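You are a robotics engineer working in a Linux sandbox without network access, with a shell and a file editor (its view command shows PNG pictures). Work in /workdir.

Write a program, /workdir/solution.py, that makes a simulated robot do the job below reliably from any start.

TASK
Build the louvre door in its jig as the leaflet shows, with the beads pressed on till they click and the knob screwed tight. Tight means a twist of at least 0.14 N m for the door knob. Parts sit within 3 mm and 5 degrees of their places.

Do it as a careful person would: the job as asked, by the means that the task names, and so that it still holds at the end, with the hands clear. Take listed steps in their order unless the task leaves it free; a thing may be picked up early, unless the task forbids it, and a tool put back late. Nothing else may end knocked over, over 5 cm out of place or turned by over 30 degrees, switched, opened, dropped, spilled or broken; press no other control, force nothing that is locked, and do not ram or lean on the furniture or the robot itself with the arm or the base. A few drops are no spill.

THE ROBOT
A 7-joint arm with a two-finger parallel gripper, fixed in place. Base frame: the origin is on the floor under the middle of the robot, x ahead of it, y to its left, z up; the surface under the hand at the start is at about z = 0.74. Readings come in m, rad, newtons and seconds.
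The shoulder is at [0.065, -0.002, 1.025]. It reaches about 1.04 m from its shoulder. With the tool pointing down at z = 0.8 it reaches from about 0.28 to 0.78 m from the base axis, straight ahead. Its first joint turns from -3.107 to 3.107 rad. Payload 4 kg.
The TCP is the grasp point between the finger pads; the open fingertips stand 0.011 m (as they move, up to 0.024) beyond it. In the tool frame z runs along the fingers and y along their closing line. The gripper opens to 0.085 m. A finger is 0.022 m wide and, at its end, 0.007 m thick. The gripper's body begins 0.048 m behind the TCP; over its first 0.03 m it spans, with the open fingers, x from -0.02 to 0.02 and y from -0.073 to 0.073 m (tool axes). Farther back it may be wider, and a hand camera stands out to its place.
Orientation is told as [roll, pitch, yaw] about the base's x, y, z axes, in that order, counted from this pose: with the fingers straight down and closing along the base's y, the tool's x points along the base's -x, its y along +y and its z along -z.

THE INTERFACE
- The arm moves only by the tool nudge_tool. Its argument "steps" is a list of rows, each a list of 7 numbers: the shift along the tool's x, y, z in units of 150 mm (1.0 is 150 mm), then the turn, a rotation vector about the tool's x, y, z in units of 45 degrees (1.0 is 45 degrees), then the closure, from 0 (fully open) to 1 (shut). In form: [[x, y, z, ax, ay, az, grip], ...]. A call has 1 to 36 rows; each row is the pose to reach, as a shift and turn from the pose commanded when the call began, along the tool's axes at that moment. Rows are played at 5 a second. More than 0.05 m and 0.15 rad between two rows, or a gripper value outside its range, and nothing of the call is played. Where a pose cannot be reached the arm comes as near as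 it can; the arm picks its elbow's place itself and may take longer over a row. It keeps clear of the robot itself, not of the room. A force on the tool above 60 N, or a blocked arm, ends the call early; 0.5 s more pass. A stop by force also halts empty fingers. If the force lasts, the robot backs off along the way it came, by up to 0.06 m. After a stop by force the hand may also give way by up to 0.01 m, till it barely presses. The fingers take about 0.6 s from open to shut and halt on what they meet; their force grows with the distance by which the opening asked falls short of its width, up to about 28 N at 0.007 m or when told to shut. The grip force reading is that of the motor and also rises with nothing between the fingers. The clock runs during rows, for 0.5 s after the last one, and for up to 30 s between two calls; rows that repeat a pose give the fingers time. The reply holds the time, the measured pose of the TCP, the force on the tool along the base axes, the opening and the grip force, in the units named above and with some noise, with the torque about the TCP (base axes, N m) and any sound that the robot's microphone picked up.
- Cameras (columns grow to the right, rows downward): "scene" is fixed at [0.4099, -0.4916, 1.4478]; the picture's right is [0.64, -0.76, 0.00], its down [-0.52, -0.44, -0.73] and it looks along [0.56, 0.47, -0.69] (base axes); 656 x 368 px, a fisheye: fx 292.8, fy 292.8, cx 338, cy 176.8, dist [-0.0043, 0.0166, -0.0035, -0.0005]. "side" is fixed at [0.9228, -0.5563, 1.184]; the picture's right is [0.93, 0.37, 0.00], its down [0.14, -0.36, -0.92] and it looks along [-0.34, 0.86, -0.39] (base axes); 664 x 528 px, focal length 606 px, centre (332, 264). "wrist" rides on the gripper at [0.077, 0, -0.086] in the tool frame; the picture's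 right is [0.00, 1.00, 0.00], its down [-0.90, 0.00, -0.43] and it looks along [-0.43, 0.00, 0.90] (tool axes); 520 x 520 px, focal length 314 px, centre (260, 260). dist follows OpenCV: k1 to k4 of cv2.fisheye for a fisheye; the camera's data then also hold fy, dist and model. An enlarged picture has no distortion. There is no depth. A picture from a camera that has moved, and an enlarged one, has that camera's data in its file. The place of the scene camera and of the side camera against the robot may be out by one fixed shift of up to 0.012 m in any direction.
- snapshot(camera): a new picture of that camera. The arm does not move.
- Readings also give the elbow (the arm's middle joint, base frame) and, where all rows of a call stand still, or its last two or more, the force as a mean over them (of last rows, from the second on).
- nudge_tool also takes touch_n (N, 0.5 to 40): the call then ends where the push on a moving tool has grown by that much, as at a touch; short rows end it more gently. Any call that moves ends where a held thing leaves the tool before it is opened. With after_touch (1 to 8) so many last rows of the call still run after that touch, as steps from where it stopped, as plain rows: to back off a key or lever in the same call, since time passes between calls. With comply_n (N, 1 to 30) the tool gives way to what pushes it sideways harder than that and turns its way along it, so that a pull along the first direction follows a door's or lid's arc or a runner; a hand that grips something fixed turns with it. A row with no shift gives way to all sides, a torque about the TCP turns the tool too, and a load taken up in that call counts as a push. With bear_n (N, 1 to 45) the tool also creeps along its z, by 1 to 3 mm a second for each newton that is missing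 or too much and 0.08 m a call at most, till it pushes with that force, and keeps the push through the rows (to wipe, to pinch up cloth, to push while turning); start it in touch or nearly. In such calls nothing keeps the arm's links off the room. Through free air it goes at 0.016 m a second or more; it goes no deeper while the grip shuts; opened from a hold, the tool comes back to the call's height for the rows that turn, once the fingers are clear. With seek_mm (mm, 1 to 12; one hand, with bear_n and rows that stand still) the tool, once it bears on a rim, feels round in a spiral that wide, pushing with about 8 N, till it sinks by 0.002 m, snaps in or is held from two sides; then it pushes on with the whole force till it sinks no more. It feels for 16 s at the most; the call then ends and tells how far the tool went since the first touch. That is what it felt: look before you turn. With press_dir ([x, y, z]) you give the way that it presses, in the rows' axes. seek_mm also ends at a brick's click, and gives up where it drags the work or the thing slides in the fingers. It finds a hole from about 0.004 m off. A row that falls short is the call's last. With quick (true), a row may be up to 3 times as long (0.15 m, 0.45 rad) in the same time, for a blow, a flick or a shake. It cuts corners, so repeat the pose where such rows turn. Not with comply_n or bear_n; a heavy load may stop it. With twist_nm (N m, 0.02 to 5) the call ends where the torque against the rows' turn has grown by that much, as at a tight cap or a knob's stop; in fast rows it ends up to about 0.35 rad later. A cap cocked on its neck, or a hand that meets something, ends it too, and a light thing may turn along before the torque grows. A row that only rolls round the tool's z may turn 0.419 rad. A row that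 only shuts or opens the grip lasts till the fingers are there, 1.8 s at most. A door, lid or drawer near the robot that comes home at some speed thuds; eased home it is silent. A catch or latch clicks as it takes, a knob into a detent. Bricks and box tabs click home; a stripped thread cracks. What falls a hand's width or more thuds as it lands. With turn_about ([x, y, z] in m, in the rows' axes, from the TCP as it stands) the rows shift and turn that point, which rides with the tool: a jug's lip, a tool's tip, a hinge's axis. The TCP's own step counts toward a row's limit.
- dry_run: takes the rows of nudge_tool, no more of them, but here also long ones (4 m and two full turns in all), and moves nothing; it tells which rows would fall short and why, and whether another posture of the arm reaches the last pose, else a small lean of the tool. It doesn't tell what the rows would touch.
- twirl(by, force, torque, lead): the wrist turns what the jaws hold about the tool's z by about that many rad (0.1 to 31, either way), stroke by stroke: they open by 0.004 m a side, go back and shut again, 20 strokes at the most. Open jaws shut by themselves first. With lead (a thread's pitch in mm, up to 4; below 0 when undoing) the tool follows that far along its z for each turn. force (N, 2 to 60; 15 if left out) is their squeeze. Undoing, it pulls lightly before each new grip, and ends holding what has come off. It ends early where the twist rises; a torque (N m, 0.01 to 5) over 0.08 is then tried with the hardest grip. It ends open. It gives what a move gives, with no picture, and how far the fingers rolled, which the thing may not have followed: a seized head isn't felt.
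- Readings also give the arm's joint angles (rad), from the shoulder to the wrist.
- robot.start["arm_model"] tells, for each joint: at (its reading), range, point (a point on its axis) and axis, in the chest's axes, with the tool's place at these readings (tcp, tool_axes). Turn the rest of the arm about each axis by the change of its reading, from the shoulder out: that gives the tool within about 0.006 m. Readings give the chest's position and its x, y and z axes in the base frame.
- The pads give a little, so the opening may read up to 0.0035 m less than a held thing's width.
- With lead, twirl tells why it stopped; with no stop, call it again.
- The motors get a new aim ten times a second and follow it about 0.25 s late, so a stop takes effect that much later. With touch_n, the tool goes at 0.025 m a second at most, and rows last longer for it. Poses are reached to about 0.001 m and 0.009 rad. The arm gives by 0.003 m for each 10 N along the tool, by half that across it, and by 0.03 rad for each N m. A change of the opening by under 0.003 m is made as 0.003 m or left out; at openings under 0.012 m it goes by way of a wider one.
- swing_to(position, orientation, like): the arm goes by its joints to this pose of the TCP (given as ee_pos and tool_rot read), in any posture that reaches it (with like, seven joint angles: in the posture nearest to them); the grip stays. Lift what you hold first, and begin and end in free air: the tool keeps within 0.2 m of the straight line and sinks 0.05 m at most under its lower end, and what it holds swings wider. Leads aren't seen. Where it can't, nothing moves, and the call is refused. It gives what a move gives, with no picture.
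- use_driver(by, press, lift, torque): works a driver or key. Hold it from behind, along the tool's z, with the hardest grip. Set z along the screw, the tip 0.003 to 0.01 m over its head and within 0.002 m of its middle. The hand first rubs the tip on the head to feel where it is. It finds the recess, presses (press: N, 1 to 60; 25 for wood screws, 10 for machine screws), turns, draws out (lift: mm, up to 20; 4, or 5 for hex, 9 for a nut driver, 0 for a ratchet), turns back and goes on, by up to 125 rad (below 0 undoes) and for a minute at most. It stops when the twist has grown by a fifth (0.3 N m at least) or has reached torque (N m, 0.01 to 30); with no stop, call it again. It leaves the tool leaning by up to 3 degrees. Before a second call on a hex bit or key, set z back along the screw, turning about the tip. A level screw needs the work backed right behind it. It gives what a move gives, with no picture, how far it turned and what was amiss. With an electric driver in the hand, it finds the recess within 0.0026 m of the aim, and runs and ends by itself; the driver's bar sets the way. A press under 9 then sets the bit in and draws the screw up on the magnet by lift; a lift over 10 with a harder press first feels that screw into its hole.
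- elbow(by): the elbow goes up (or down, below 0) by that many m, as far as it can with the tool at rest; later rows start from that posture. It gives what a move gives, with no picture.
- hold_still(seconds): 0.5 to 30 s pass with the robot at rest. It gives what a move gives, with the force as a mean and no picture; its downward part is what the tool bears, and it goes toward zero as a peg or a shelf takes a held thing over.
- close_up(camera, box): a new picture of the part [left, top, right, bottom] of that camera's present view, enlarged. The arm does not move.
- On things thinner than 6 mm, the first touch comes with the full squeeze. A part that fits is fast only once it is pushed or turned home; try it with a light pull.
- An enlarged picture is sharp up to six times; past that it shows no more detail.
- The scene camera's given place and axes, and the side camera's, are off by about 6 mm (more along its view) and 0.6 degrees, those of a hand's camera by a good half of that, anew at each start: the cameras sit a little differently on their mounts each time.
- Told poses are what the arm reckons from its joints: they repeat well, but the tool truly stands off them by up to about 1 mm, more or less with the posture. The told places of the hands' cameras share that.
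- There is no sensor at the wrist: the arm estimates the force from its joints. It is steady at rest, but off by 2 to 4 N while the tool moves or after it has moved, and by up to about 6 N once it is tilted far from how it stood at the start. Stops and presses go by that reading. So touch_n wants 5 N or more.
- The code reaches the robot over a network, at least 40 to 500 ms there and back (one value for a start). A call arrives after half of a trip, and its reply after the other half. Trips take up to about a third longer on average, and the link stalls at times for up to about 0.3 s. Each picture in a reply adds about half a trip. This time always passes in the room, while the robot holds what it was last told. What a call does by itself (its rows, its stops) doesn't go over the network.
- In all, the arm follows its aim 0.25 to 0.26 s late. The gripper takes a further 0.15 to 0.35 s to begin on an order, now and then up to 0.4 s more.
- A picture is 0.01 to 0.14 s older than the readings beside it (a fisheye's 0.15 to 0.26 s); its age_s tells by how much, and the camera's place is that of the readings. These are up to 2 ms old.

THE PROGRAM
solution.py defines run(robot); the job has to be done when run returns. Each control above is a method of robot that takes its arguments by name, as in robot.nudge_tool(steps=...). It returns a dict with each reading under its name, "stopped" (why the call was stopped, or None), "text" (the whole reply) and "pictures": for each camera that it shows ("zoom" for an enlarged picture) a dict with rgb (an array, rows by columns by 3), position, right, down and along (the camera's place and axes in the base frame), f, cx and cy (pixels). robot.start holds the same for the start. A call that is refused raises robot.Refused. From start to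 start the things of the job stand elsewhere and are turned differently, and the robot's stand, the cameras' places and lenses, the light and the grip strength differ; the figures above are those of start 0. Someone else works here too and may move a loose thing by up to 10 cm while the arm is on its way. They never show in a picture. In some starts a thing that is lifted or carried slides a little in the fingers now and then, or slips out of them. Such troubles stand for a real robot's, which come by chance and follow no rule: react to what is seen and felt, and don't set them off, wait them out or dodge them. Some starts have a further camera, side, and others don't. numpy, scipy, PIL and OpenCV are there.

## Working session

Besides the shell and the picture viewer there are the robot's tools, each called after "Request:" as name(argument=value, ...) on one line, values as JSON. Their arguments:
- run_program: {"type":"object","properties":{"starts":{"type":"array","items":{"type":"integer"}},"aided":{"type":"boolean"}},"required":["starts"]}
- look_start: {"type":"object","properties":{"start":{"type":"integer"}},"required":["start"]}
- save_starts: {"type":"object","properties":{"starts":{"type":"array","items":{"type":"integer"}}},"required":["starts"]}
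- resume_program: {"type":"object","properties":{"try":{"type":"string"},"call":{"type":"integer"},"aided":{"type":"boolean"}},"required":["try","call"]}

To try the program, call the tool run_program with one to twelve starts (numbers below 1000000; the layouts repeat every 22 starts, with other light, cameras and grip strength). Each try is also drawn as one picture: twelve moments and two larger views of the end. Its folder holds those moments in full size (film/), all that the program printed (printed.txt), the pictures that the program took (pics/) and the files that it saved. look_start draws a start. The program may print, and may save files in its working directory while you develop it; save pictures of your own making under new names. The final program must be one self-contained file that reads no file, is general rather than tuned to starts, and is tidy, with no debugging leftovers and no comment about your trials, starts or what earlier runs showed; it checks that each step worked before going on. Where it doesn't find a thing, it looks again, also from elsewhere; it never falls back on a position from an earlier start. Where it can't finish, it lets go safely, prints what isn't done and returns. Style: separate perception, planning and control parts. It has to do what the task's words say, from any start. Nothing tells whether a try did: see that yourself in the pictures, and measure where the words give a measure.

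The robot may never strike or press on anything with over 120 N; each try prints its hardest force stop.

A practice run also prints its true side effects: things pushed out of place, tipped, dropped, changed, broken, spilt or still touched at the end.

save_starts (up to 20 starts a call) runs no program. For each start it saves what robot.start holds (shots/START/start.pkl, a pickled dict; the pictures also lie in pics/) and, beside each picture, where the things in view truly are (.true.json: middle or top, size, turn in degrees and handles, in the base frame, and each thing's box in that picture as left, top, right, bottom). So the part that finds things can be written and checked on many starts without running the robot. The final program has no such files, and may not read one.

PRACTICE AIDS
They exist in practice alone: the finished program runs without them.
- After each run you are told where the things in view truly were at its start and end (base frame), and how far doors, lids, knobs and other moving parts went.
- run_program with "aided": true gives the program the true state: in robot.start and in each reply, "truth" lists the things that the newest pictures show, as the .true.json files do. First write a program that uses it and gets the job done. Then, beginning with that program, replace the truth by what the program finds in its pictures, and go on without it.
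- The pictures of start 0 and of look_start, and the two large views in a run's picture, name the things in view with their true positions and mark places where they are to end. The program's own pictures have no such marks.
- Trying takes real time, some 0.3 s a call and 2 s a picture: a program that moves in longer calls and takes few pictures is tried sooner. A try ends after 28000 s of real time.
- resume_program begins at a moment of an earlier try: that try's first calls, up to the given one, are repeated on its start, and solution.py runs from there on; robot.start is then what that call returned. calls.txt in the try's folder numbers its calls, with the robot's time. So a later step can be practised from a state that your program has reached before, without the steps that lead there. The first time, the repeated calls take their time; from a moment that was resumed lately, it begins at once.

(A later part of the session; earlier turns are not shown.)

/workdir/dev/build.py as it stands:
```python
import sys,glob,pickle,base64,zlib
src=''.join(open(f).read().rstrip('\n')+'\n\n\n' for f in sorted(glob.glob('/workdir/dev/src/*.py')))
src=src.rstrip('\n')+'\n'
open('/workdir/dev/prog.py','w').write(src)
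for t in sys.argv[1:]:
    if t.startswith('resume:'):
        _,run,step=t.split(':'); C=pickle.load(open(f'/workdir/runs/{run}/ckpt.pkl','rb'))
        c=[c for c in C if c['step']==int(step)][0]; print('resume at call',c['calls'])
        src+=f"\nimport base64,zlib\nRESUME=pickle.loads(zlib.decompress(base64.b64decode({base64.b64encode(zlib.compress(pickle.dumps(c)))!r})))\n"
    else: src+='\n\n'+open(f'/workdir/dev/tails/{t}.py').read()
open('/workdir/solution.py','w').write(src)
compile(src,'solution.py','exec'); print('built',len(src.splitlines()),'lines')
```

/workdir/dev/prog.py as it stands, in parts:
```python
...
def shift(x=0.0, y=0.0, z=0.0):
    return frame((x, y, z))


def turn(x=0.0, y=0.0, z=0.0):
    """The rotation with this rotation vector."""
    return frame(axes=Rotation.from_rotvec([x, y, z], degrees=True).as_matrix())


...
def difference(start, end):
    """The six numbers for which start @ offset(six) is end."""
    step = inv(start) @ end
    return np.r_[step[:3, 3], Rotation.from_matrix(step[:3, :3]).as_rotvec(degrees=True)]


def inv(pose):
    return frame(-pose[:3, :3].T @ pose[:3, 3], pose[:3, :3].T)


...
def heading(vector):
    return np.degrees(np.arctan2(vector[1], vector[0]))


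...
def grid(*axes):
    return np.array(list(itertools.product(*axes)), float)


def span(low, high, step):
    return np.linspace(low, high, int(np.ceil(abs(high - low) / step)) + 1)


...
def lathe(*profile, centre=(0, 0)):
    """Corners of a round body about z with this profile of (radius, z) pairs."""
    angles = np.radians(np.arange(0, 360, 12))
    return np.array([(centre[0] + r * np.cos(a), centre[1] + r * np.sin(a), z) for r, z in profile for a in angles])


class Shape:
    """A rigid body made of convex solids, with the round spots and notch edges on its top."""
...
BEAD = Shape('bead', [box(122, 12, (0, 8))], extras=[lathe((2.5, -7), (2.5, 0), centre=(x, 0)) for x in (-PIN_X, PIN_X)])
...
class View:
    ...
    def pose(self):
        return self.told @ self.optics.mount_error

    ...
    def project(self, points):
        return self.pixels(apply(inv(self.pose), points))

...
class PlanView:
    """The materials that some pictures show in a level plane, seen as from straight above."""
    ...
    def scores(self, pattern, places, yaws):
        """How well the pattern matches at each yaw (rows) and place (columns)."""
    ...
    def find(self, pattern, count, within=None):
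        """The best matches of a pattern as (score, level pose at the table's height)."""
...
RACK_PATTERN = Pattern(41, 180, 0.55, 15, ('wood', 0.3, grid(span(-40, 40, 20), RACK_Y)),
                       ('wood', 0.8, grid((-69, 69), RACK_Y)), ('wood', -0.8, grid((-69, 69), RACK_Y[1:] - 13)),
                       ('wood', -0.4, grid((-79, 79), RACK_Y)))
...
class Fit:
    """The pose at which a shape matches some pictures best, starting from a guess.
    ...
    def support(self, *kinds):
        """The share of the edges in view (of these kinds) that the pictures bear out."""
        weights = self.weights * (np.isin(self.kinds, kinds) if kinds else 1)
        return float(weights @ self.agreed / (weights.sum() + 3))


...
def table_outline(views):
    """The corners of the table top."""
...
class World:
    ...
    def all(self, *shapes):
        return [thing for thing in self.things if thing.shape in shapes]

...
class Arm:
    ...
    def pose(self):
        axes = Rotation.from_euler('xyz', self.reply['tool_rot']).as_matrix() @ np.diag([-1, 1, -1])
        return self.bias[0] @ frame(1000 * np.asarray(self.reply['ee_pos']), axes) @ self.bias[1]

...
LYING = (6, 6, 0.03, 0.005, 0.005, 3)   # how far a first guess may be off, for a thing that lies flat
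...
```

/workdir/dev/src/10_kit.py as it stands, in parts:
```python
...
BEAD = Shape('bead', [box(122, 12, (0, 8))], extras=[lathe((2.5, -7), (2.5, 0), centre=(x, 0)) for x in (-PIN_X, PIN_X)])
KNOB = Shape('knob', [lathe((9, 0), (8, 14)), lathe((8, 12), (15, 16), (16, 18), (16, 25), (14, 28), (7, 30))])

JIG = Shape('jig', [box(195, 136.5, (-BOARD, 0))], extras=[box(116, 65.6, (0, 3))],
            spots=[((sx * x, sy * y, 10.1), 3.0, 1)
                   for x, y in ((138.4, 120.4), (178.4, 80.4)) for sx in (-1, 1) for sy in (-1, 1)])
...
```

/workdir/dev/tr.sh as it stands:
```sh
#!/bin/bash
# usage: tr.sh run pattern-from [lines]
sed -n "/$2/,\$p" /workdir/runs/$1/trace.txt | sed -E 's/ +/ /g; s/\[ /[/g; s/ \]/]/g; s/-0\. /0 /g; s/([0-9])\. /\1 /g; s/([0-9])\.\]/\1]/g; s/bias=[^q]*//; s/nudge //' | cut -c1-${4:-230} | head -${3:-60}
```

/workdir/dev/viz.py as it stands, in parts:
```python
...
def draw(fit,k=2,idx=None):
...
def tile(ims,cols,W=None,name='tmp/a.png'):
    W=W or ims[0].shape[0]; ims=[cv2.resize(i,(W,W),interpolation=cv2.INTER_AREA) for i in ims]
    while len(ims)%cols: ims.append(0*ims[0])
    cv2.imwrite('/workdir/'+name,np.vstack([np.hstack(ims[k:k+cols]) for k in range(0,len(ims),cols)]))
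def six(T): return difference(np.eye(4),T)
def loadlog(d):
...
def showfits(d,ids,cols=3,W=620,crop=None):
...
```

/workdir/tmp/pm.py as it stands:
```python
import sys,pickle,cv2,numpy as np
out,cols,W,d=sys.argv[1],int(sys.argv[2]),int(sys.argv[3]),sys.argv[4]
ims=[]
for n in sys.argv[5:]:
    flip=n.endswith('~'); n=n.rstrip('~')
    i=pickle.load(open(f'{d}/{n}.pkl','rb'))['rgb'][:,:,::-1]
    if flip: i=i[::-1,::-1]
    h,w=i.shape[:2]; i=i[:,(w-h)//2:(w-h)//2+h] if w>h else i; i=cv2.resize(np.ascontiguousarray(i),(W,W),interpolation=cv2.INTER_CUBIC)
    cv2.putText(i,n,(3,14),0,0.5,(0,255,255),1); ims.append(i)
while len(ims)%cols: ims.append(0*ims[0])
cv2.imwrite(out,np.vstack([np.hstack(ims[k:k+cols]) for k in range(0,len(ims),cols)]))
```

View /workdir/runs/017_start1/film.png

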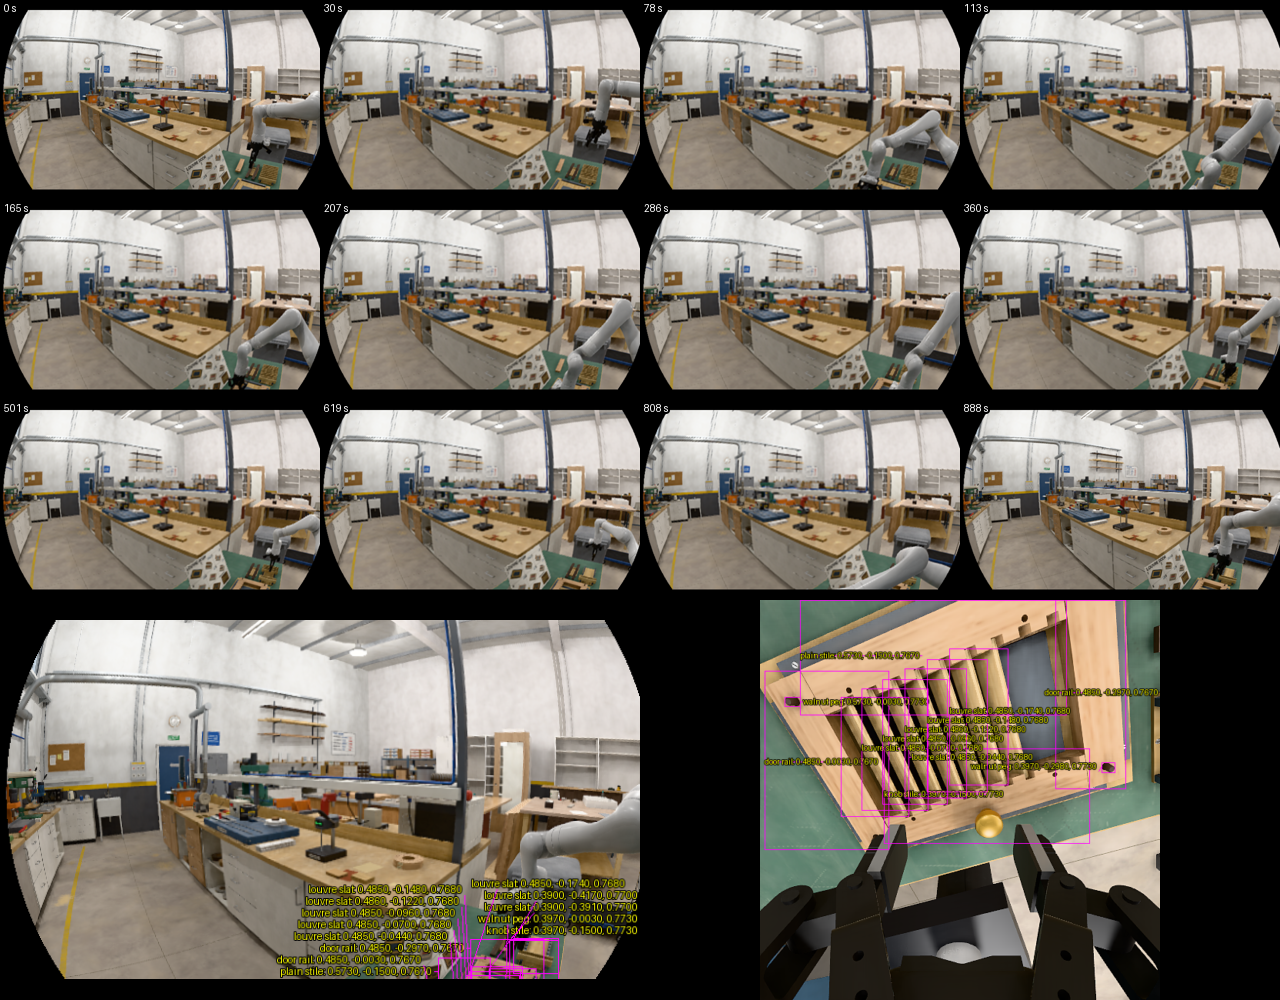

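```bash
cd /workdir && dev/tr.sh 017_start1 '== 17 ' 12 200; echo; dev/tr.sh 017_start1 '== 19 ' 30 260; python3 - <<'E'
import sys; sys.path.insert(0,'/workdir/dev')
from viz import *
V,X=loadlog('017_start1'); J=X['J']
print([(n,six(inv(J)@p)[[0,1,2,5]].round()) for n,p in X['things'] if n in('slat rack','bead','knob')], len(V), len(X['fits']))
F=X['fits']; ids=[i for i,f in enumerate(F) if f[2]=='bead'][:2]+[i for i,f in enumerate(F) if f[2]=='knob']+[59]
showfits('017_start1',ids,4,480)
E
```

```text
== 17 bead ['plain stile']
 #284 n=12 F=[0.4 1.4 -2.6] gap=12.0 | err=[-0.3 -0.5 0.4 0 0.1 -0]
 view 71 q=[-0.9 0.9 -0.3 0.7 0.3 1.6 -0.1]
 fit80 bead v[71] d=[2.11 -0.48 0 0 0 0.18] sup=0.56/0.00 n=104
 #286 n=4 F=[0.3 1.5 -2.6] gap=32.9 | err=[-0.2 -0.3 0.5 0 0.1 -0]
 #287 n=11 F=[0.3 0.3 -2.8] gap=32.9 | err=[0.1 -0.5 0.2 -0.1 0.3 -0]
 view 72 q=[-0.9 1.1 -0.2 0.6 0.2 1.4 -0.8]
 fit81 bead v[72] d=[-1.71 2.1 -0.41 0 0 0.02] sup=0.72/0.00 n=138
 #289 n=12 {'touch_n': 9} F=[0.4 -0.2 -0.8] gap=32.9 | err=[0.5 0.1 0 0.1 -0.1 0]
 #290 n=4 F=[0.4 -0.2 -0.9] gap=0.0 | err=[0.5 0.1 0 0.1 -0.1 0]
 #291 n=4 F=[0.4 -0.2 -0.9] gap=32.9 | err=[0.5 0.1 -0.1 0.1 -0.1 0]
 #292 n=4 F=[0.9 0.8 -1.5] gap=32.9 | err=[0.2 -0.1 0.2 0.1 -0.1 0]

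== 19 knob []
 #338 n=21 F=[0.1 1.6 -3.1] gap=32.9 
 #339 n=7 F=[0.2 0.8 -1.4] gap=32.9 | err=[0.2 -0.2 0.1 0.1 0.1 0.1]
 view 83 q=[-0.8 1.1 -0.6 0.9 0.7 0.9 1.3]
 fit92 knob v[83] d=[0.06 -2.6 0 0 0 0.17] sup=0.34/0.00 n=25
 #341 n=18 F=[0.2 2.4 -1.6] gap=32.9 | err=[0 -0.6 -0.2 -0.1 0 -0.2]
 view 84 q=[-0.7 0.8 -0.4 0.9 0.3 1.1 -0.2]
 fit93 knob v[84] d=[-1.08 -2.08 0 0 0 -0.02] sup=0.45/0.00 n=15
 #343 n=14 F=[0.7 0.4 -2.7] gap=32.9 | err=[0.3 0.3 0.2 -0.3 0.2 0.2]
 view 85 q=[-0.8 1 -0.5 1 0.6 0.8 0.8]
 fit94 knob v[85] d=[-2.79 -2.07 0 0 0 -0.12] sup=0.69/0.00 n=25
 #345 n=4 F=[0.6 0.4 -2.8] gap=52.1 | err=[0.2 0.3 0.1 -0.2 0.1 0.1]
 #346 n=13 F=[-0.4 2.4 -2.9] gap=52.1 | err=[0.2 0.4 -0.1 -0.1 0.3 -0]
 view 86 q=[-0.8 1.2 -0.5 0.9 0.4 0.7 0.3]
 fit95 knob v[86] d=[-0.18 0.81 -0.3 0 0 -0] sup=0.54/0.00 n=30
 #348 n=11 {'touch_n': 9} F=[-0.2 0.4 -3.3] gap=52.1 | err=[0.1 -0.2 1 -0.1 0.1 0.1]
 #349 n=4 F=[-0.1 0.6 -2.9] gap=31.7 | err=[0.5 0 0.1 -0.1 0.2 0.1]
 #350 n=5 F=[2 1.1 -3.8] gap=31.7 | err=[0.2 0.4 -0.1 -0.1 0.2 0.1] part=[262.3 297.5 17.6]
 #351 n=33 F=[1.6 2.6 -2.7] gap=31.7 | err=[-1.4 0.4 1.9 0.2 0 -0.1] part=[-515.5 114.7 10.4]
 #352 n=3 F=[0.2 2.7 -3.7] gap=31.7 | err=[-0.5 -0.5 -0.1 -0.5 0.1 0.1] part=[-515.7 114.3 12.6]
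 #353 n=21 {'touch_n': 6} F=[0.2 -0.2 -2.7] gap=31.7 stopped in row 11: TOUCH' | err=[17.2 -0.6 -30.3 -0.5 0.1 0.1] part=[-515.9 114.4 -12.4]
 #354 n=4 F=[0.5 -0.1 -3] gap=56.4 | err=[0 -0.6 -0.1 -0.4 0.1 0.1]
 #355 n=6 F=[0.3 0.8 -2.6] gap=56.4 | err=[0 -0.3 -0.3 -0.3 0.1 0.1]
 #356 n=9 F=[0.7 1.7 -0.3] gap=56.4 | err=[-0.2 -0.5 0.1 -0.1 0 0.2]
 view 87 q=[0.4 1 -0.5 1.1 0.5 1.2 -0.3]
 fit96 knob v[87] d=[-4.34 -0.32 0 0 0 -11.77] sup=0.91/0.00 n=31
 #358 n=4 F=[1 1.6 -0.2] gap=52.3 | err=[-0.2 -0.4 -0.1 -0.1 0.1 0.1]
 #359 n=6 F=[0.5 2.6 -3.7] gap=52.3 | err=[-0.3 0.3 0.8 -0.1 0.1 0.3]
 view 88 q=[0.4 1.1 -0.5 0.9 0.5 1.3 -0.1]
 fit97 knob v[88] d=[-2.12 -2 -0.09 0 0 -0.15] sup=0.52/0.00 n=33
[('slat rack', array([398., -94., -12.,  91.])), ('bead', array([343.,  72.,  13., 180.])), ('bead', array([346.,  19.,  12., 180.])), ('knob', array([ -7., -75.,  51.,  64.]))] 92 99
```

View /workdir/tmp/a.png

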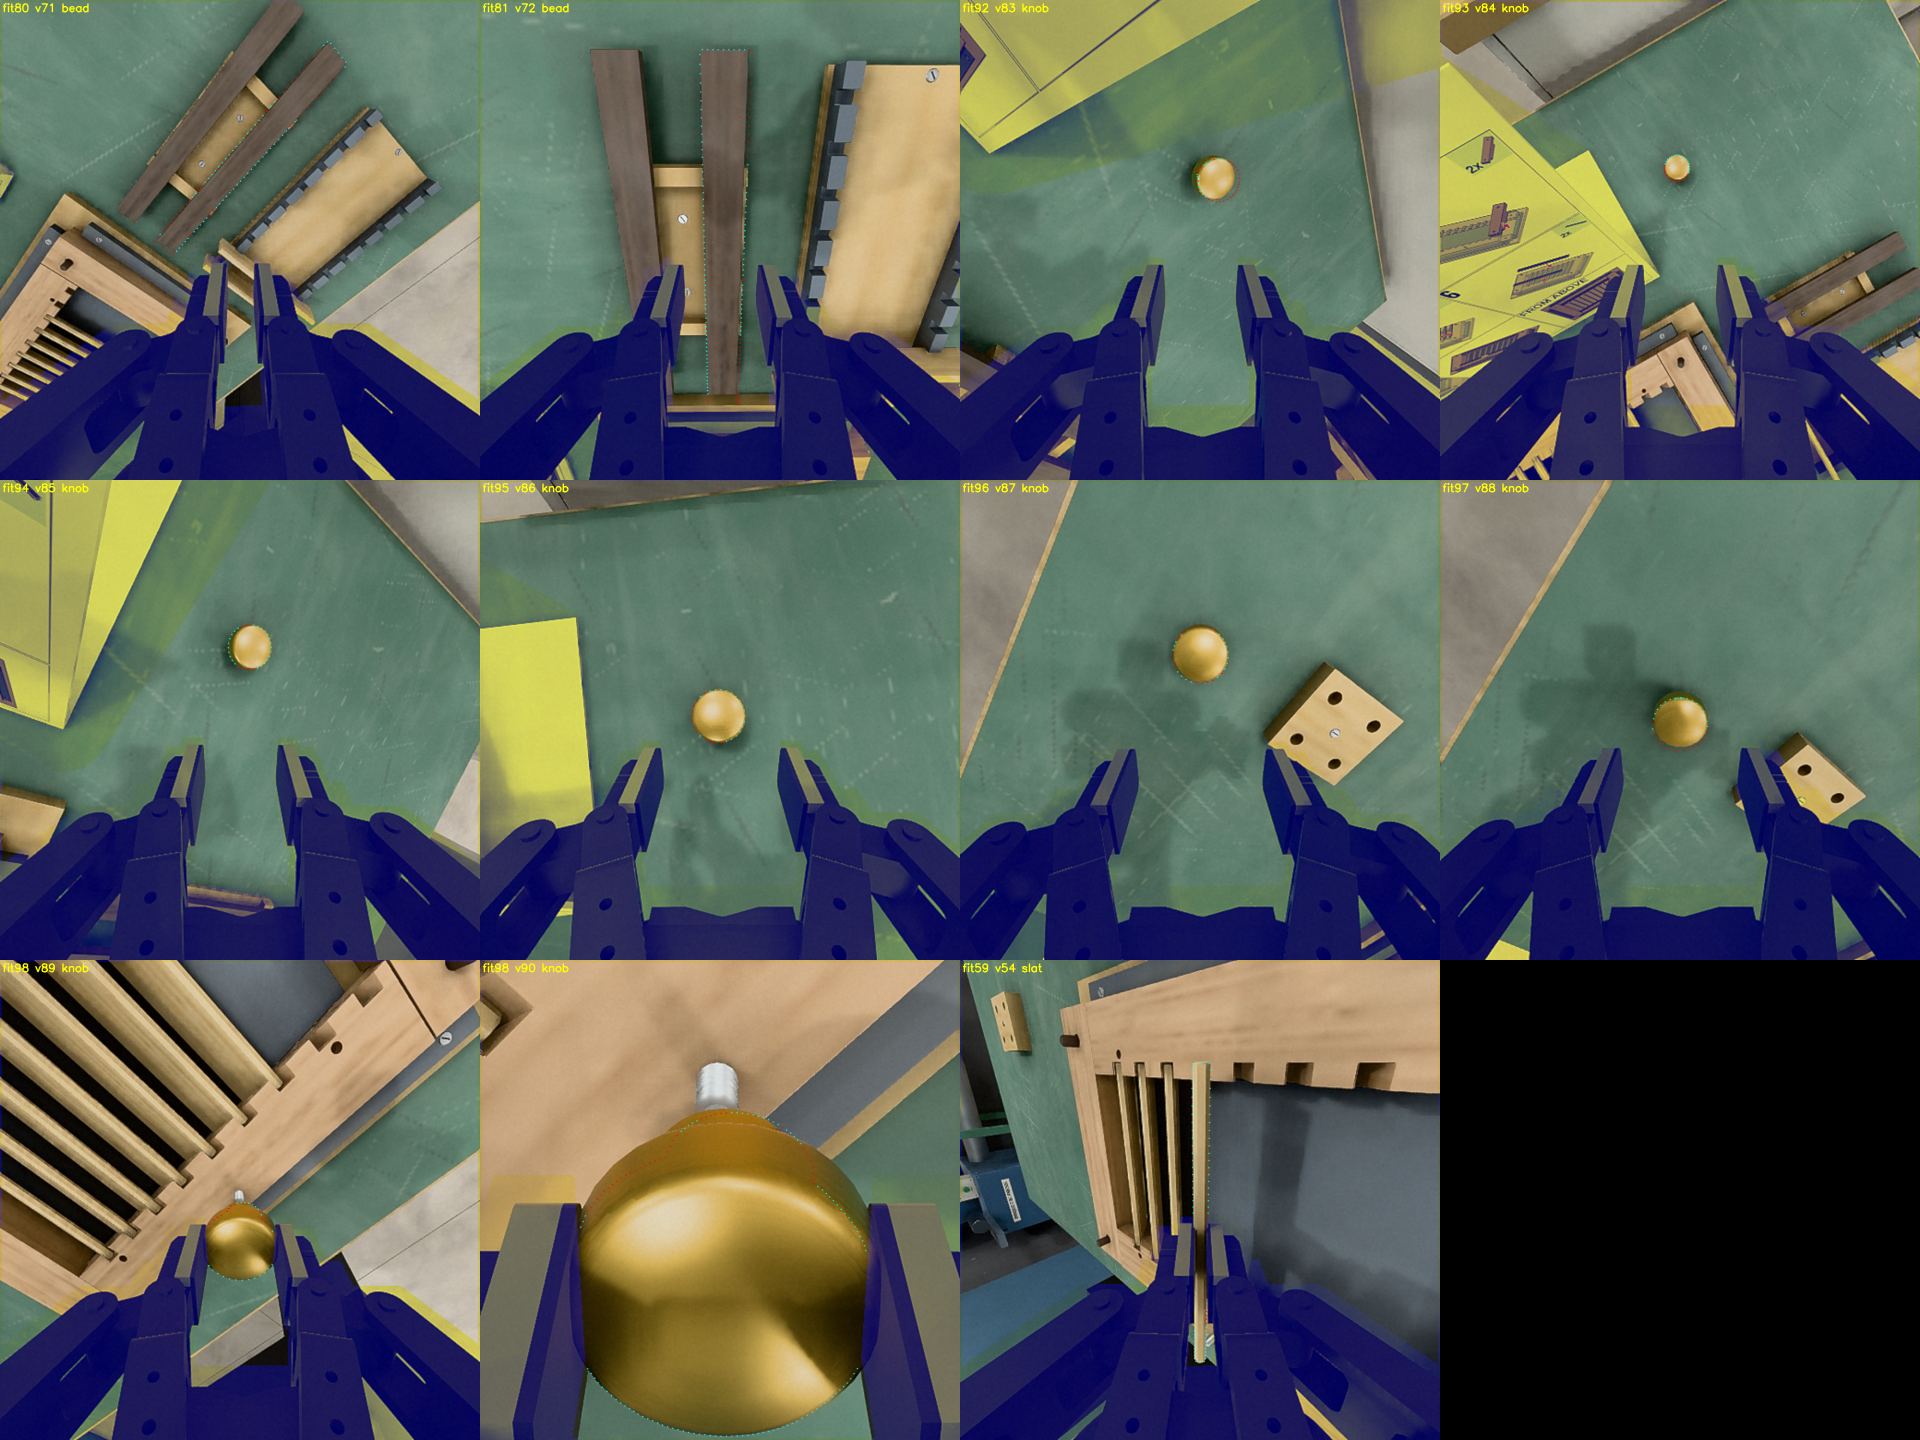

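```bash
cd /workdir && dev/tr.sh 017_start1 'fit97' 14 260; python3 - <<'E'
import sys; sys.path.insert(0,'/workdir/dev')
from viz import *
V,X=loadlog('017_start1'); J=X['J']; F=X['fits']
for vs,f in (([71,72],81),):
  for dz in (0,-6,-12):
    fit=Fit([V[i] for i in vs],BEAD,F[f][4]@shift(z=dz),(4,4,6,2,1,1)); print(six(inv(J)@fit.pose),fit.support())
E
python3 tmp/pm.py tmp/a.png 5 380 runs/006_start1 $(cd runs/006_start1; ls k*.pkl | sed 's/.pkl//'); ls runs/006_start1/k*
```

```text
 fit97 knob v[88] d=[-2.12 -2 -0.09 0 0 -0.15] sup=0.52/0.00 n=33
 #361 n=11 {'touch_n': 9} F=[1.7 1.2 -0.8] gap=52.3 | err=[-0.5 0 0.8 -0.1 -0.1 0]
 #362 n=4 F=[1.7 1.1 -0.7] gap=31.9 | err=[-0.3 -0.2 0.1 -0.1 0 0]
 #363 n=5 F=[-0.5 2 -2.6] gap=31.9 | err=[0 0 -0.3 -0.1 0 0] part=[-513.1 111 17.9]
 #364 n=20 F=[-0.1 0.4 -2.4] gap=31.9 | err=[-0.9 0.3 -2.3 -0.4 0.3 -0.2] part=[0.6 -102.6 67.2]
 #365 n=3 F=[0.7 2 -1.1] gap=31.9 | err=[-0.5 -0.2 0.6 0.4 -0.2 0.2] part=[-0.1 -101.9 64.3]
 view 89 q=[-0.7 0.4 -0.3 2.1 0.2 0.7 -0.5]
 fit98 knob v[89, 90] d=[4.16 1.61 -0.45 0.85 -10.23 0.07] sup=0.70/0.00 n=163
 #368 n=22 {'touch_n': 7} F=[0.6 0.6 -1.6] gap=31.9 stopped in row 18: TOUCH' | err=[-1.6 -1.3 -11.9 0.3 0 0.1] part=[0.6 -101.7 37.1]
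 #369 twirl n=0 {'by': 31, 'force': 25, 'torque': 0.2, 'lead': 1} F=[3.9 1.1 -0.2] gap=0.0 the grip shut on nothing 
 #370 n=4 F=[1.9 1 -1.8] gap=57.6 | err=[0.1 0.3 0 0 0 0]
 #371 n=6 F=[-1.5 0.5 -2.6] gap=57.6 | err=[0 -0.5 -0.2 0 0 0]
 #372 n=11 F=[-0.8 0.8 -2.6] gap=57.6 | err=[0 0.3 0.2 -0.1 0 -0.2]
 view 91 q=[0.4 0.5 1.1 1.7 -0.5 1.2 0.5]
[348.08  20.2    1.51   1.89  -4.13 179.91] 0.823207511741505
[348.08  20.19   1.49   1.91  -4.08 179.91] 0.8232072331529798
[348.09  20.19   1.48   1.92  -4.06 179.91] 0.8273186418378546
runs/006_start1/k0.pkl
runs/006_start1/k1.pkl
runs/006_start1/k2.pkl
runs/006_start1/k3.pkl
runs/006_start1/k4.pkl
runs/006_start1/k5.pkl
runs/006_start1/k6.pkl
```

View /workdir/tmp/a.png

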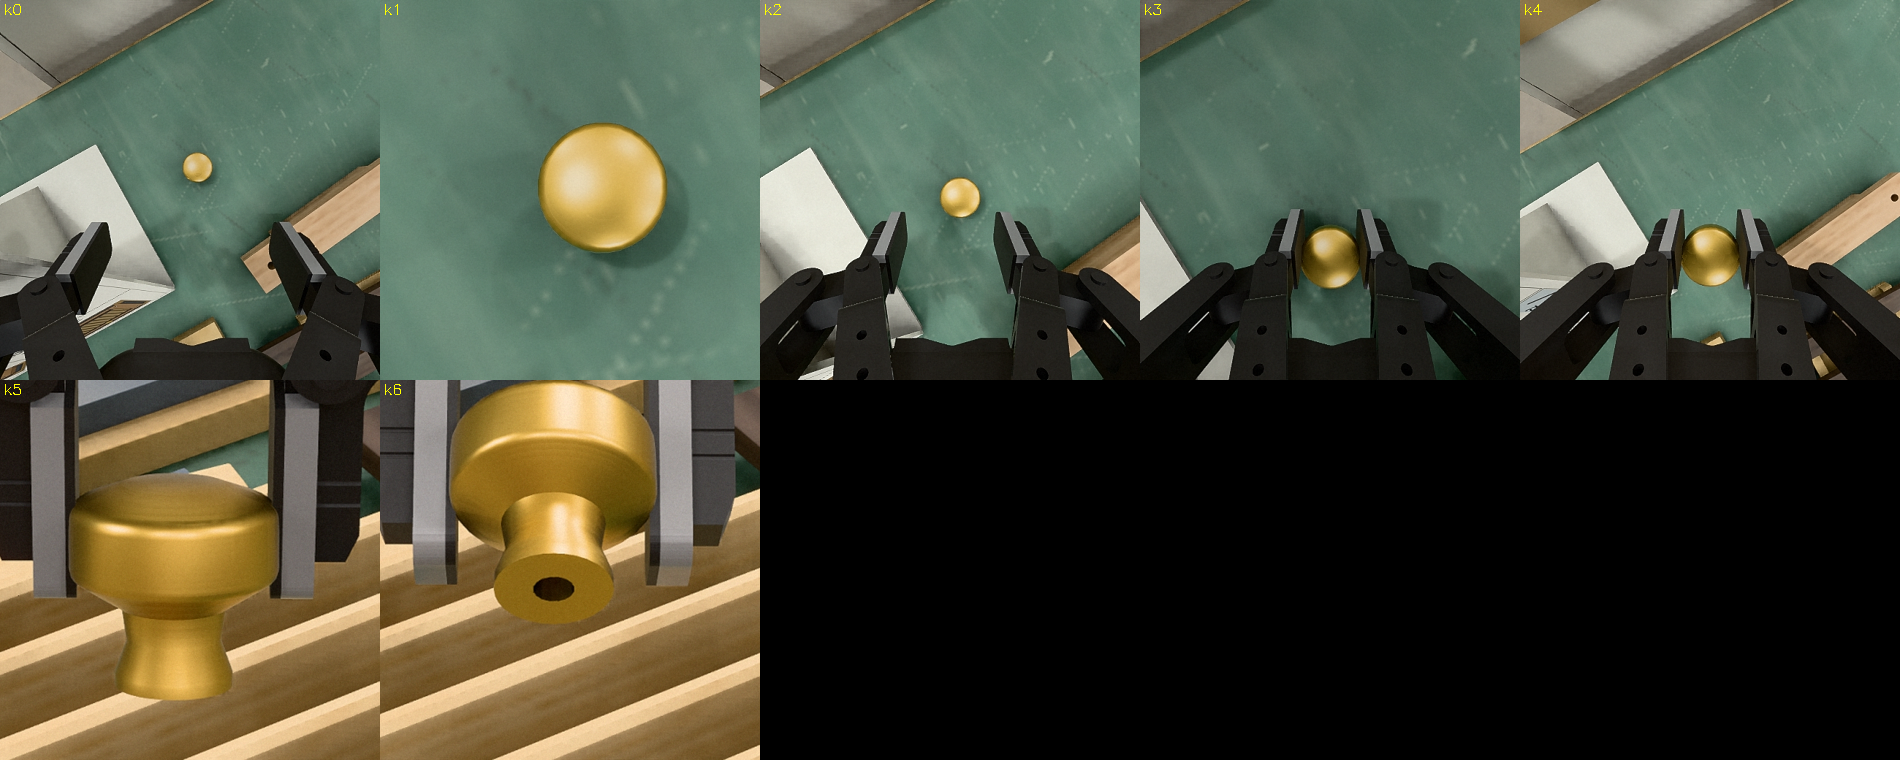

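```bash
cd /workdir && python3 - <<'E'
p='dev/src/10_kit.py'; s=open(p).read()
a=s.index("KNOB = Shape"); b=s.index("\nJIG = Shape")
s=s[:a]+"KNOB = Shape('knob', [lathe((9, 0), (9, 2), (7.8, 9)), lathe((8, 12), (16, 17.5), (16, 28), (14.8, 29.5), (8, 31.4), (1, 32))])\n"+s[b:]
open(p,'w').write(s)
E
python3 dev/build.py; python3 - <<'E'
import sys; sys.path.insert(0,'/workdir/dev')
from viz import *
V,X=loadlog('017_start1'); J=X['J']; F=X['fits']
vs=[v for v in V[:18] if (abs(v.project(F[81][4][:3,3])-260)<230).all()]+[V[71],V[72]]
for dy in (0,-53):
    fit=Fit(vs,BEAD,F[81][4]@shift(0,dy,-12),(4,4,6,2,1,1)); print(len(vs),six(inv(J)@fit.pose),fit.support())
ims=[]
fit=Fit([V[83],V[84],V[85],V[86]],KNOB,F[95][4],(4,4,3,.01,.01,.01)); print(six(inv(J)@fit.pose),fit.support())
for f in (92,93,94,95,96,97):
    fit=Fit([V[F[f][1][0]]],KNOB,F[f][3],LYING); print(f,six(inv(J)@fit.pose)[:3],round(fit.support(),2))
    if f in (92,97):
        c=(fit.edges[0].view.project(fit.pose[:3,3])*6).astype(int); ims.append(draw(fit,6)[0][c[1]-200:c[1]+300,c[0]-250:c[0]+250])
fit=Fit([V[89],V[90]],KNOB,F[98][3],(3,.3,2,.4,3,.01),pivot=(0,0,23)); print(difference(F[98][3],fit.pose),fit.support()); ims.append(draw(fit)[1])
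S=V[:12]; tb=table_outline(S)
plan=PlanView(S,781,tb.min(0)-40,tb.max(0)+40); print([(s,six(inv(J)@p)) for s,p in plan.find(RACK_PATTERN,1)])
R=J@shift(345,-94,-12)@turn(z=90); print(plan.scores(RACK_PATTERN,R[None,:2,3]+grid(span(-3,3,1),span(-3,3,1)),[heading(R[:3,0])]).max())
tile(ims,3,500)
E
```

```text
built 1286 lines
6 [ 348.08   20.22    0.41   -0.61    3.99 -179.95] 0.8440102525938548
6 [ 348.03   74.18   -1.06   -0.39    4.39 -179.87] 0.7791536832156211
[263.15 297.76 -15.47  -0.01   0.01  82.47] 0.6012481233320502
92 [268.03 300.57 -12.32] 0.34
93 [261.56 296.39 -12.32] 0.42
94 [262.02 297.   -12.32] 0.82
95 [262.14 296.98 -12.32] 0.88
96 [-514.37  112.32  -12.29] 0.42
97 [-515.95  114.19  -12.29] 0.86
[ 2.31  2.23 -2.    0.28 -0.01 -0.  ] 0.9677047538838431
[(np.float32(0.7764278), array([268.85, -95.26, -12.26,  -0.01,   0.01,  90.09]))]
1.0732156
```

View /workdir/tmp/a.png

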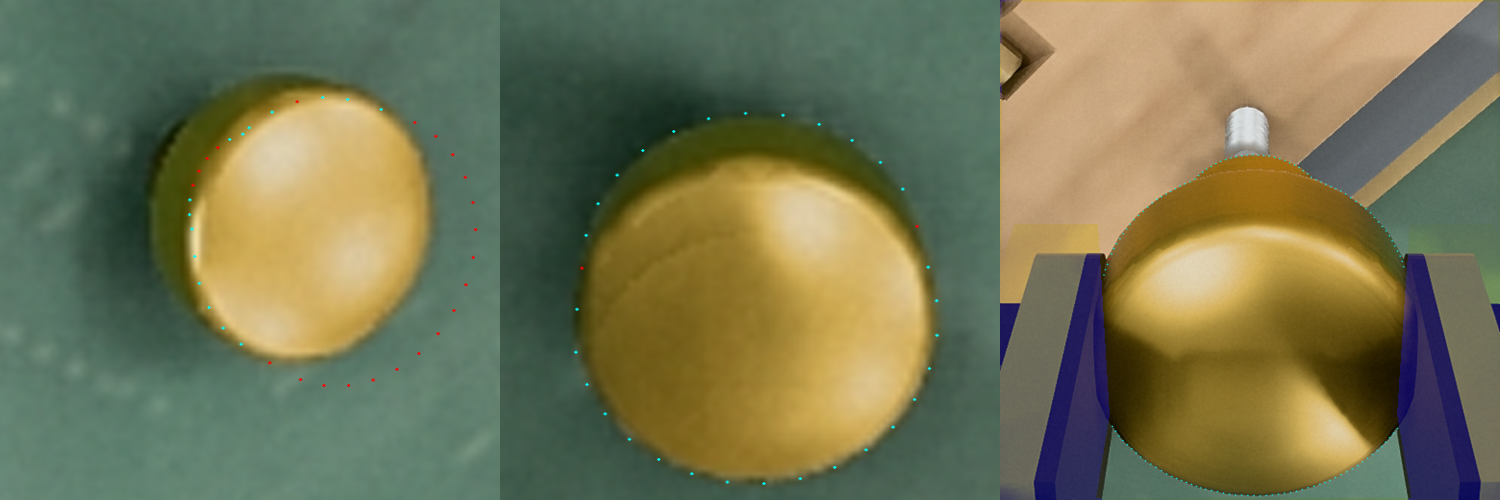

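```bash
cd /workdir && ls . dev dev/src tmp | head -120 && wc -l dev/src/*.py && cat dev/src/00_head.py dev/src/10_kit.py
```

```text
.:
dev
pics
runs
shots
solution.py
start0
tmp

dev:
build.py
lib0.py
prog.py
src
tails
tr.sh
truth.py
viz.py

dev/src:
00_head.py
10_kit.py
20_perception.py
22_fit.py
24_scene.py
30_planning.py
32_grips.py
40_control.py
50_lookout.py
52_handler.py
54_builder.py

tmp:
a.png
b.png
ba.py
c.png
cal1.py
col.py
det0.py
det1.py
det2.py
det3.py
fit0.py
fit1.py
knob.png
leaf.py
mont.py
mos0.py
o2.py
o3.py
ortho.py
plain.png
pm.py
rack.py
t1.py
  135 dev/src/00_head.py
   76 dev/src/10_kit.py
  213 dev/src/20_perception.py
  171 dev/src/22_fit.py
   49 dev/src/24_scene.py
  117 dev/src/30_planning.py
   89 dev/src/32_grips.py
  105 dev/src/40_control.py
   89 dev/src/50_lookout.py
   83 dev/src/52_handler.py
  139 dev/src/54_builder.py
 1266 total
"""Builds the louvre door in its jig: stiles, rails, pegs, slats, beads and knob.

Lengths are in millimetres, angles in degrees, forces in newtons and poses are 4 x 4 matrices.
Each part has its x along its length and its z up, and is gripped across its y.
The jig's x runs to the robot's right, its y away from the robot, and z = 0 is the top of its board.

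Sections: geometry, the kit, perception, planning, control, the job.
"""
import itertools
import re

import cv2
import numpy as np
from scipy.ndimage import gaussian_filter1d
from scipy.optimize import least_squares
from scipy.spatial import ConvexHull, cKDTree
from scipy.spatial.transform import Rotation


class Setback(Exception):
    """A step has not worked out."""


# ======================================================================================
# Geometry
# ======================================================================================

def frame(position=(0, 0, 0), axes=np.eye(3)):
    pose = np.eye(4)
    pose[:3, :3], pose[:3, 3] = axes, position
    return pose


def shift(x=0.0, y=0.0, z=0.0):
    return frame((x, y, z))


def turn(x=0.0, y=0.0, z=0.0):
    """The rotation with this rotation vector."""
    return frame(axes=Rotation.from_rotvec([x, y, z], degrees=True).as_matrix())


def offset(six):
    return shift(*six[:3]) @ turn(*six[3:])


def difference(start, end):
    """The six numbers for which start @ offset(six) is end."""
    step = inv(start) @ end
    return np.r_[step[:3, 3], Rotation.from_matrix(step[:3, :3]).as_rotvec(degrees=True)]


def inv(pose):
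    return frame(-pose[:3, :3].T @ pose[:3, 3], pose[:3, :3].T)


def apply(pose, points):
    return np.asarray(points, float) @ pose[:3, :3].T + pose[:3, 3]


def norm(vectors):
    return np.linalg.norm(vectors, axis=-1)


def heading(vector):
    return np.degrees(np.arctan2(vector[1], vector[0]))


def wrap(angle, period=360):
    return (angle + period / 2) % period - period / 2


def sin(angle):
    return np.sin(np.radians(angle))


def ramp(values, zero, one):
    return np.clip((values - zero) / (one - zero), 0, 1)


def grid(*axes):
    return np.array(list(itertools.product(*axes)), float)


def span(low, high, step):
    return np.linspace(low, high, int(np.ceil(abs(high - low) / step)) + 1)


def box(x, y, z):
    """Corners of a box; each argument is a (low, high) pair or a half size."""
    return grid(*[(-side, side) if np.isscalar(side) else side for side in (x, y, z)])


def lathe(*profile, centre=(0, 0)):
    """Corners of a round body about z with this profile of (radius, z) pairs."""
    angles = np.radians(np.arange(0, 360, 12))
    return np.array([(centre[0] + r * np.cos(a), centre[1] + r * np.sin(a), z) for r, z in profile for a in angles])


class Shape:
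    """A rigid body made of convex solids, with the round spots and notch edges on its top."""

    def __init__(self, name, solids, spots=(), notches=(), extras=()):
        self.name = name
        self.solids = list(solids)      # these give the outline in a picture
        self.spots = list(spots)        # (centre, radius, +1 if bright or -1 if dark)
        self.notches = list(notches)    # (start, end, direction of the darker side)
        self.pieces = (*solids, *extras)
        self.planes = [np.unique(ConvexHull(piece).equations.round(5), axis=0) for piece in self.pieces]
        corners = np.vstack(self.pieces)
        self.low, self.high = corners.min(0), corners.max(0)
        self.width = self.high[1] - self.low[1]

    def distance(self, points):
        """A lower bound of each point's distance from the body; negative inside."""
        return np.min([(points @ p[:, :3].T + p[:, 3]).max(1) for p in self.planes], axis=0)

    def skin(self, step=15):
        """Points on the boxes round the body's solids."""
        points = []
        for solid in self.pieces:
            inside = grid(*[span(a, b, step) for a, b in zip(solid.min(0), solid.max(0))])
            points.append(inside[((inside == solid.min(0)) | (inside == solid.max(0))).any(1)])
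        return np.vstack(points)


class Thing:
    """A shape at a pose in the base frame."""

    def __init__(self, shape, pose):
        self.shape, self.pose = shape, pose

    @property
    def position(self):
        return self.pose[:3, 3]
# ======================================================================================
# The kit and the hand
# ======================================================================================

TABLE_Z = 740.0
BOARD = 12.0                            # thickness of the jig's board
STILE_Y, RAIL_X = 88.0, 147.0           # middles of the stiles and rails in the jig
SLOT_X = 10.2 + 26.0 * np.arange(-4, 5)  # middles of the slots' mouths along a stile
PIN_X, PIN_Y = 90.0, 9.5                # a bead's pins on a stile, y towards the slots
STUD_Y = -13.0
SLOT_DEPTH = 33.6                       # from a slot's mouth to its bottom, at 45 degrees


def stile_shape(name, side):
    """A stile with its slots towards `side` (+1 or -1 along y); z = 0 is its underside."""
    spots = [((x, 0, 15), 4.25, -1) for x in (-RAIL_X, RAIL_X)]
    spots += [((x, side * PIN_Y, 30), 2.75, -1) for x in (-PIN_X, PIN_X)]
    notches = []
    for x in SLOT_X:
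        notches.append(((x - 5.45, side * 15, 30), (x - 5.45, side * 21, 30), (1, 0, 0)))
        notches.append(((x - 4.5, side * 14, 30), (x + 2, side * 14, 30), (0, side, 0)))
    stud = [lathe((3, 30), (3, 42), centre=(0, STUD_Y))] if side > 0 else []
    return Shape(name, [box(168, 22, (0, 15)), box(126, 22, (0, 30))], spots, notches, stud)


KNOB_STILE = stile_shape('knob stile', 1)
PLAIN_STILE = stile_shape('plain stile', -1)
RAIL = Shape('rail', [box(110, 21, (15, 30)), box(66, 21, (0, 30))],
             spots=[((x, 0, 30), 4.25, -1) for x in (-STILE_Y, STILE_Y)])
PEG = Shape('peg', [lathe((3, 0), (4, 1.5), (4, 40.5), (3, 42))])
SLAT = Shape('slat', [np.vstack([box(73.5, 3, (1.5, 28.5)), box(73.5, 1.5, (0, 30))])])
BEAD = Shape('bead', [box(122, 12, (0, 8))], extras=[lathe((2.5, -7), (2.5, 0), centre=(x, 0)) for x in (-PIN_X, PIN_X)])
KNOB = Shape('knob', [lathe((9, 0), (9, 2), (7.8, 9)), lathe((8, 12), (16, 17.5), (16, 28), (14.8, 29.5), (8, 31.4), (1, 32))])

JIG = Shape('jig', [box(195, 136.5, (-BOARD, 0))], extras=[box(116, 65.6, (0, 3))],
            spots=[((sx * x, sy * y, 10.1), 3.0, 1)
                   for x, y in ((138.4, 120.4), (178.4, 80.4)) for sx in (-1, 1) for sy in (-1, 1)])
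FENCES = Shape('fences', [box(157, (110.4, 129), (0, 10)), box(157, (-129, -110.4), (0, 10)),
                          box((168.4, 187), 99, (0, 10)), box((-187, -168.4), 99, (0, 10))])
RACK = Shape('slat rack', [box(62, 122, (0, 24))])
BLOCK = Shape('peg block', [box(33, 33, (0, 22))])
LEAFLET = Shape('leaflet', [np.vstack([box(212, (0, 190), (0, 4)), box(212, (142, 152), (270, 278))])])
PEG_HOLES = grid((-18, 18), (-18, 18))
RACK_Y = 26.0 * np.arange(-4, 5)

CAMERA_MOUNT = shift(76.7, 0, -86) @ turn(y=-25.5) @ turn(z=90)
FULL_GAP = 85.0


def fingertip(gap):
    """How far the fingertips stand beyond the TCP at this opening."""
    return 24.2 - 57 * (1 - np.sqrt(1 - ((gap / 2 - 5.5) / 57) ** 2))


def finger_solids(gap):
    """Pads, their backing, the links and the palm, in the tool frame."""
    half, tip = gap / 2, fingertip(gap)
    finger = [box(12, (half, half + 8.5), (tip - 38, tip + 1)),
              box(10, (half + 2, half + 15), (tip - 38, tip - 4)),
              np.vstack([box(18, (half + 1.5, half + 15), (tip - 50, tip - 38)), box(18, (8, 21), (-82, -74))]),
              np.vstack([box(10, (half + 8, half + 35), (tip - 56, tip - 40)), box(10, (50, 75), (-90, -73))])]
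    return finger + [solid * (1, -1, 1) for solid in finger] + [box(20, 28, (-80, -50.5))]


def hand_points(gap):
    """Points on the outside of the hand, its camera and the wrist, in the tool frame."""
    half, tip = gap / 2, fingertip(gap)
    pad = grid((-11, -5.5, 0, 5.5, 11), (half, half + 7.5), (tip, tip - 6, tip - 12, tip - 24))
    backing = grid((-9, 0, 9), [half + 14], (tip - 5, tip - 12, tip - 24))
    links = grid((-19, 0, 19), (half + 8, half + 16), [tip - 37])
    elbows = np.vstack([grid((-9, 9), [half + 34], (tip - 41, tip - 52)), grid((-9, 9), [74], (-74, -90))])
    finger = np.vstack([pad, backing, links, elbows])
    boxes = [box(20, 20, (-75, -48)), box((-66, -38), 19, (-110, -64)), box((62, 104), 22, (-110, -72)),
             box((45, 95), 46, (-170, -125))]
    wrist = lathe(*[(47, z) for z in (-90, -130, -170, -220, -270, -320)])[::3]
    return np.vstack([finger, finger * (1, -1, 1), *boxes, wrist])
```

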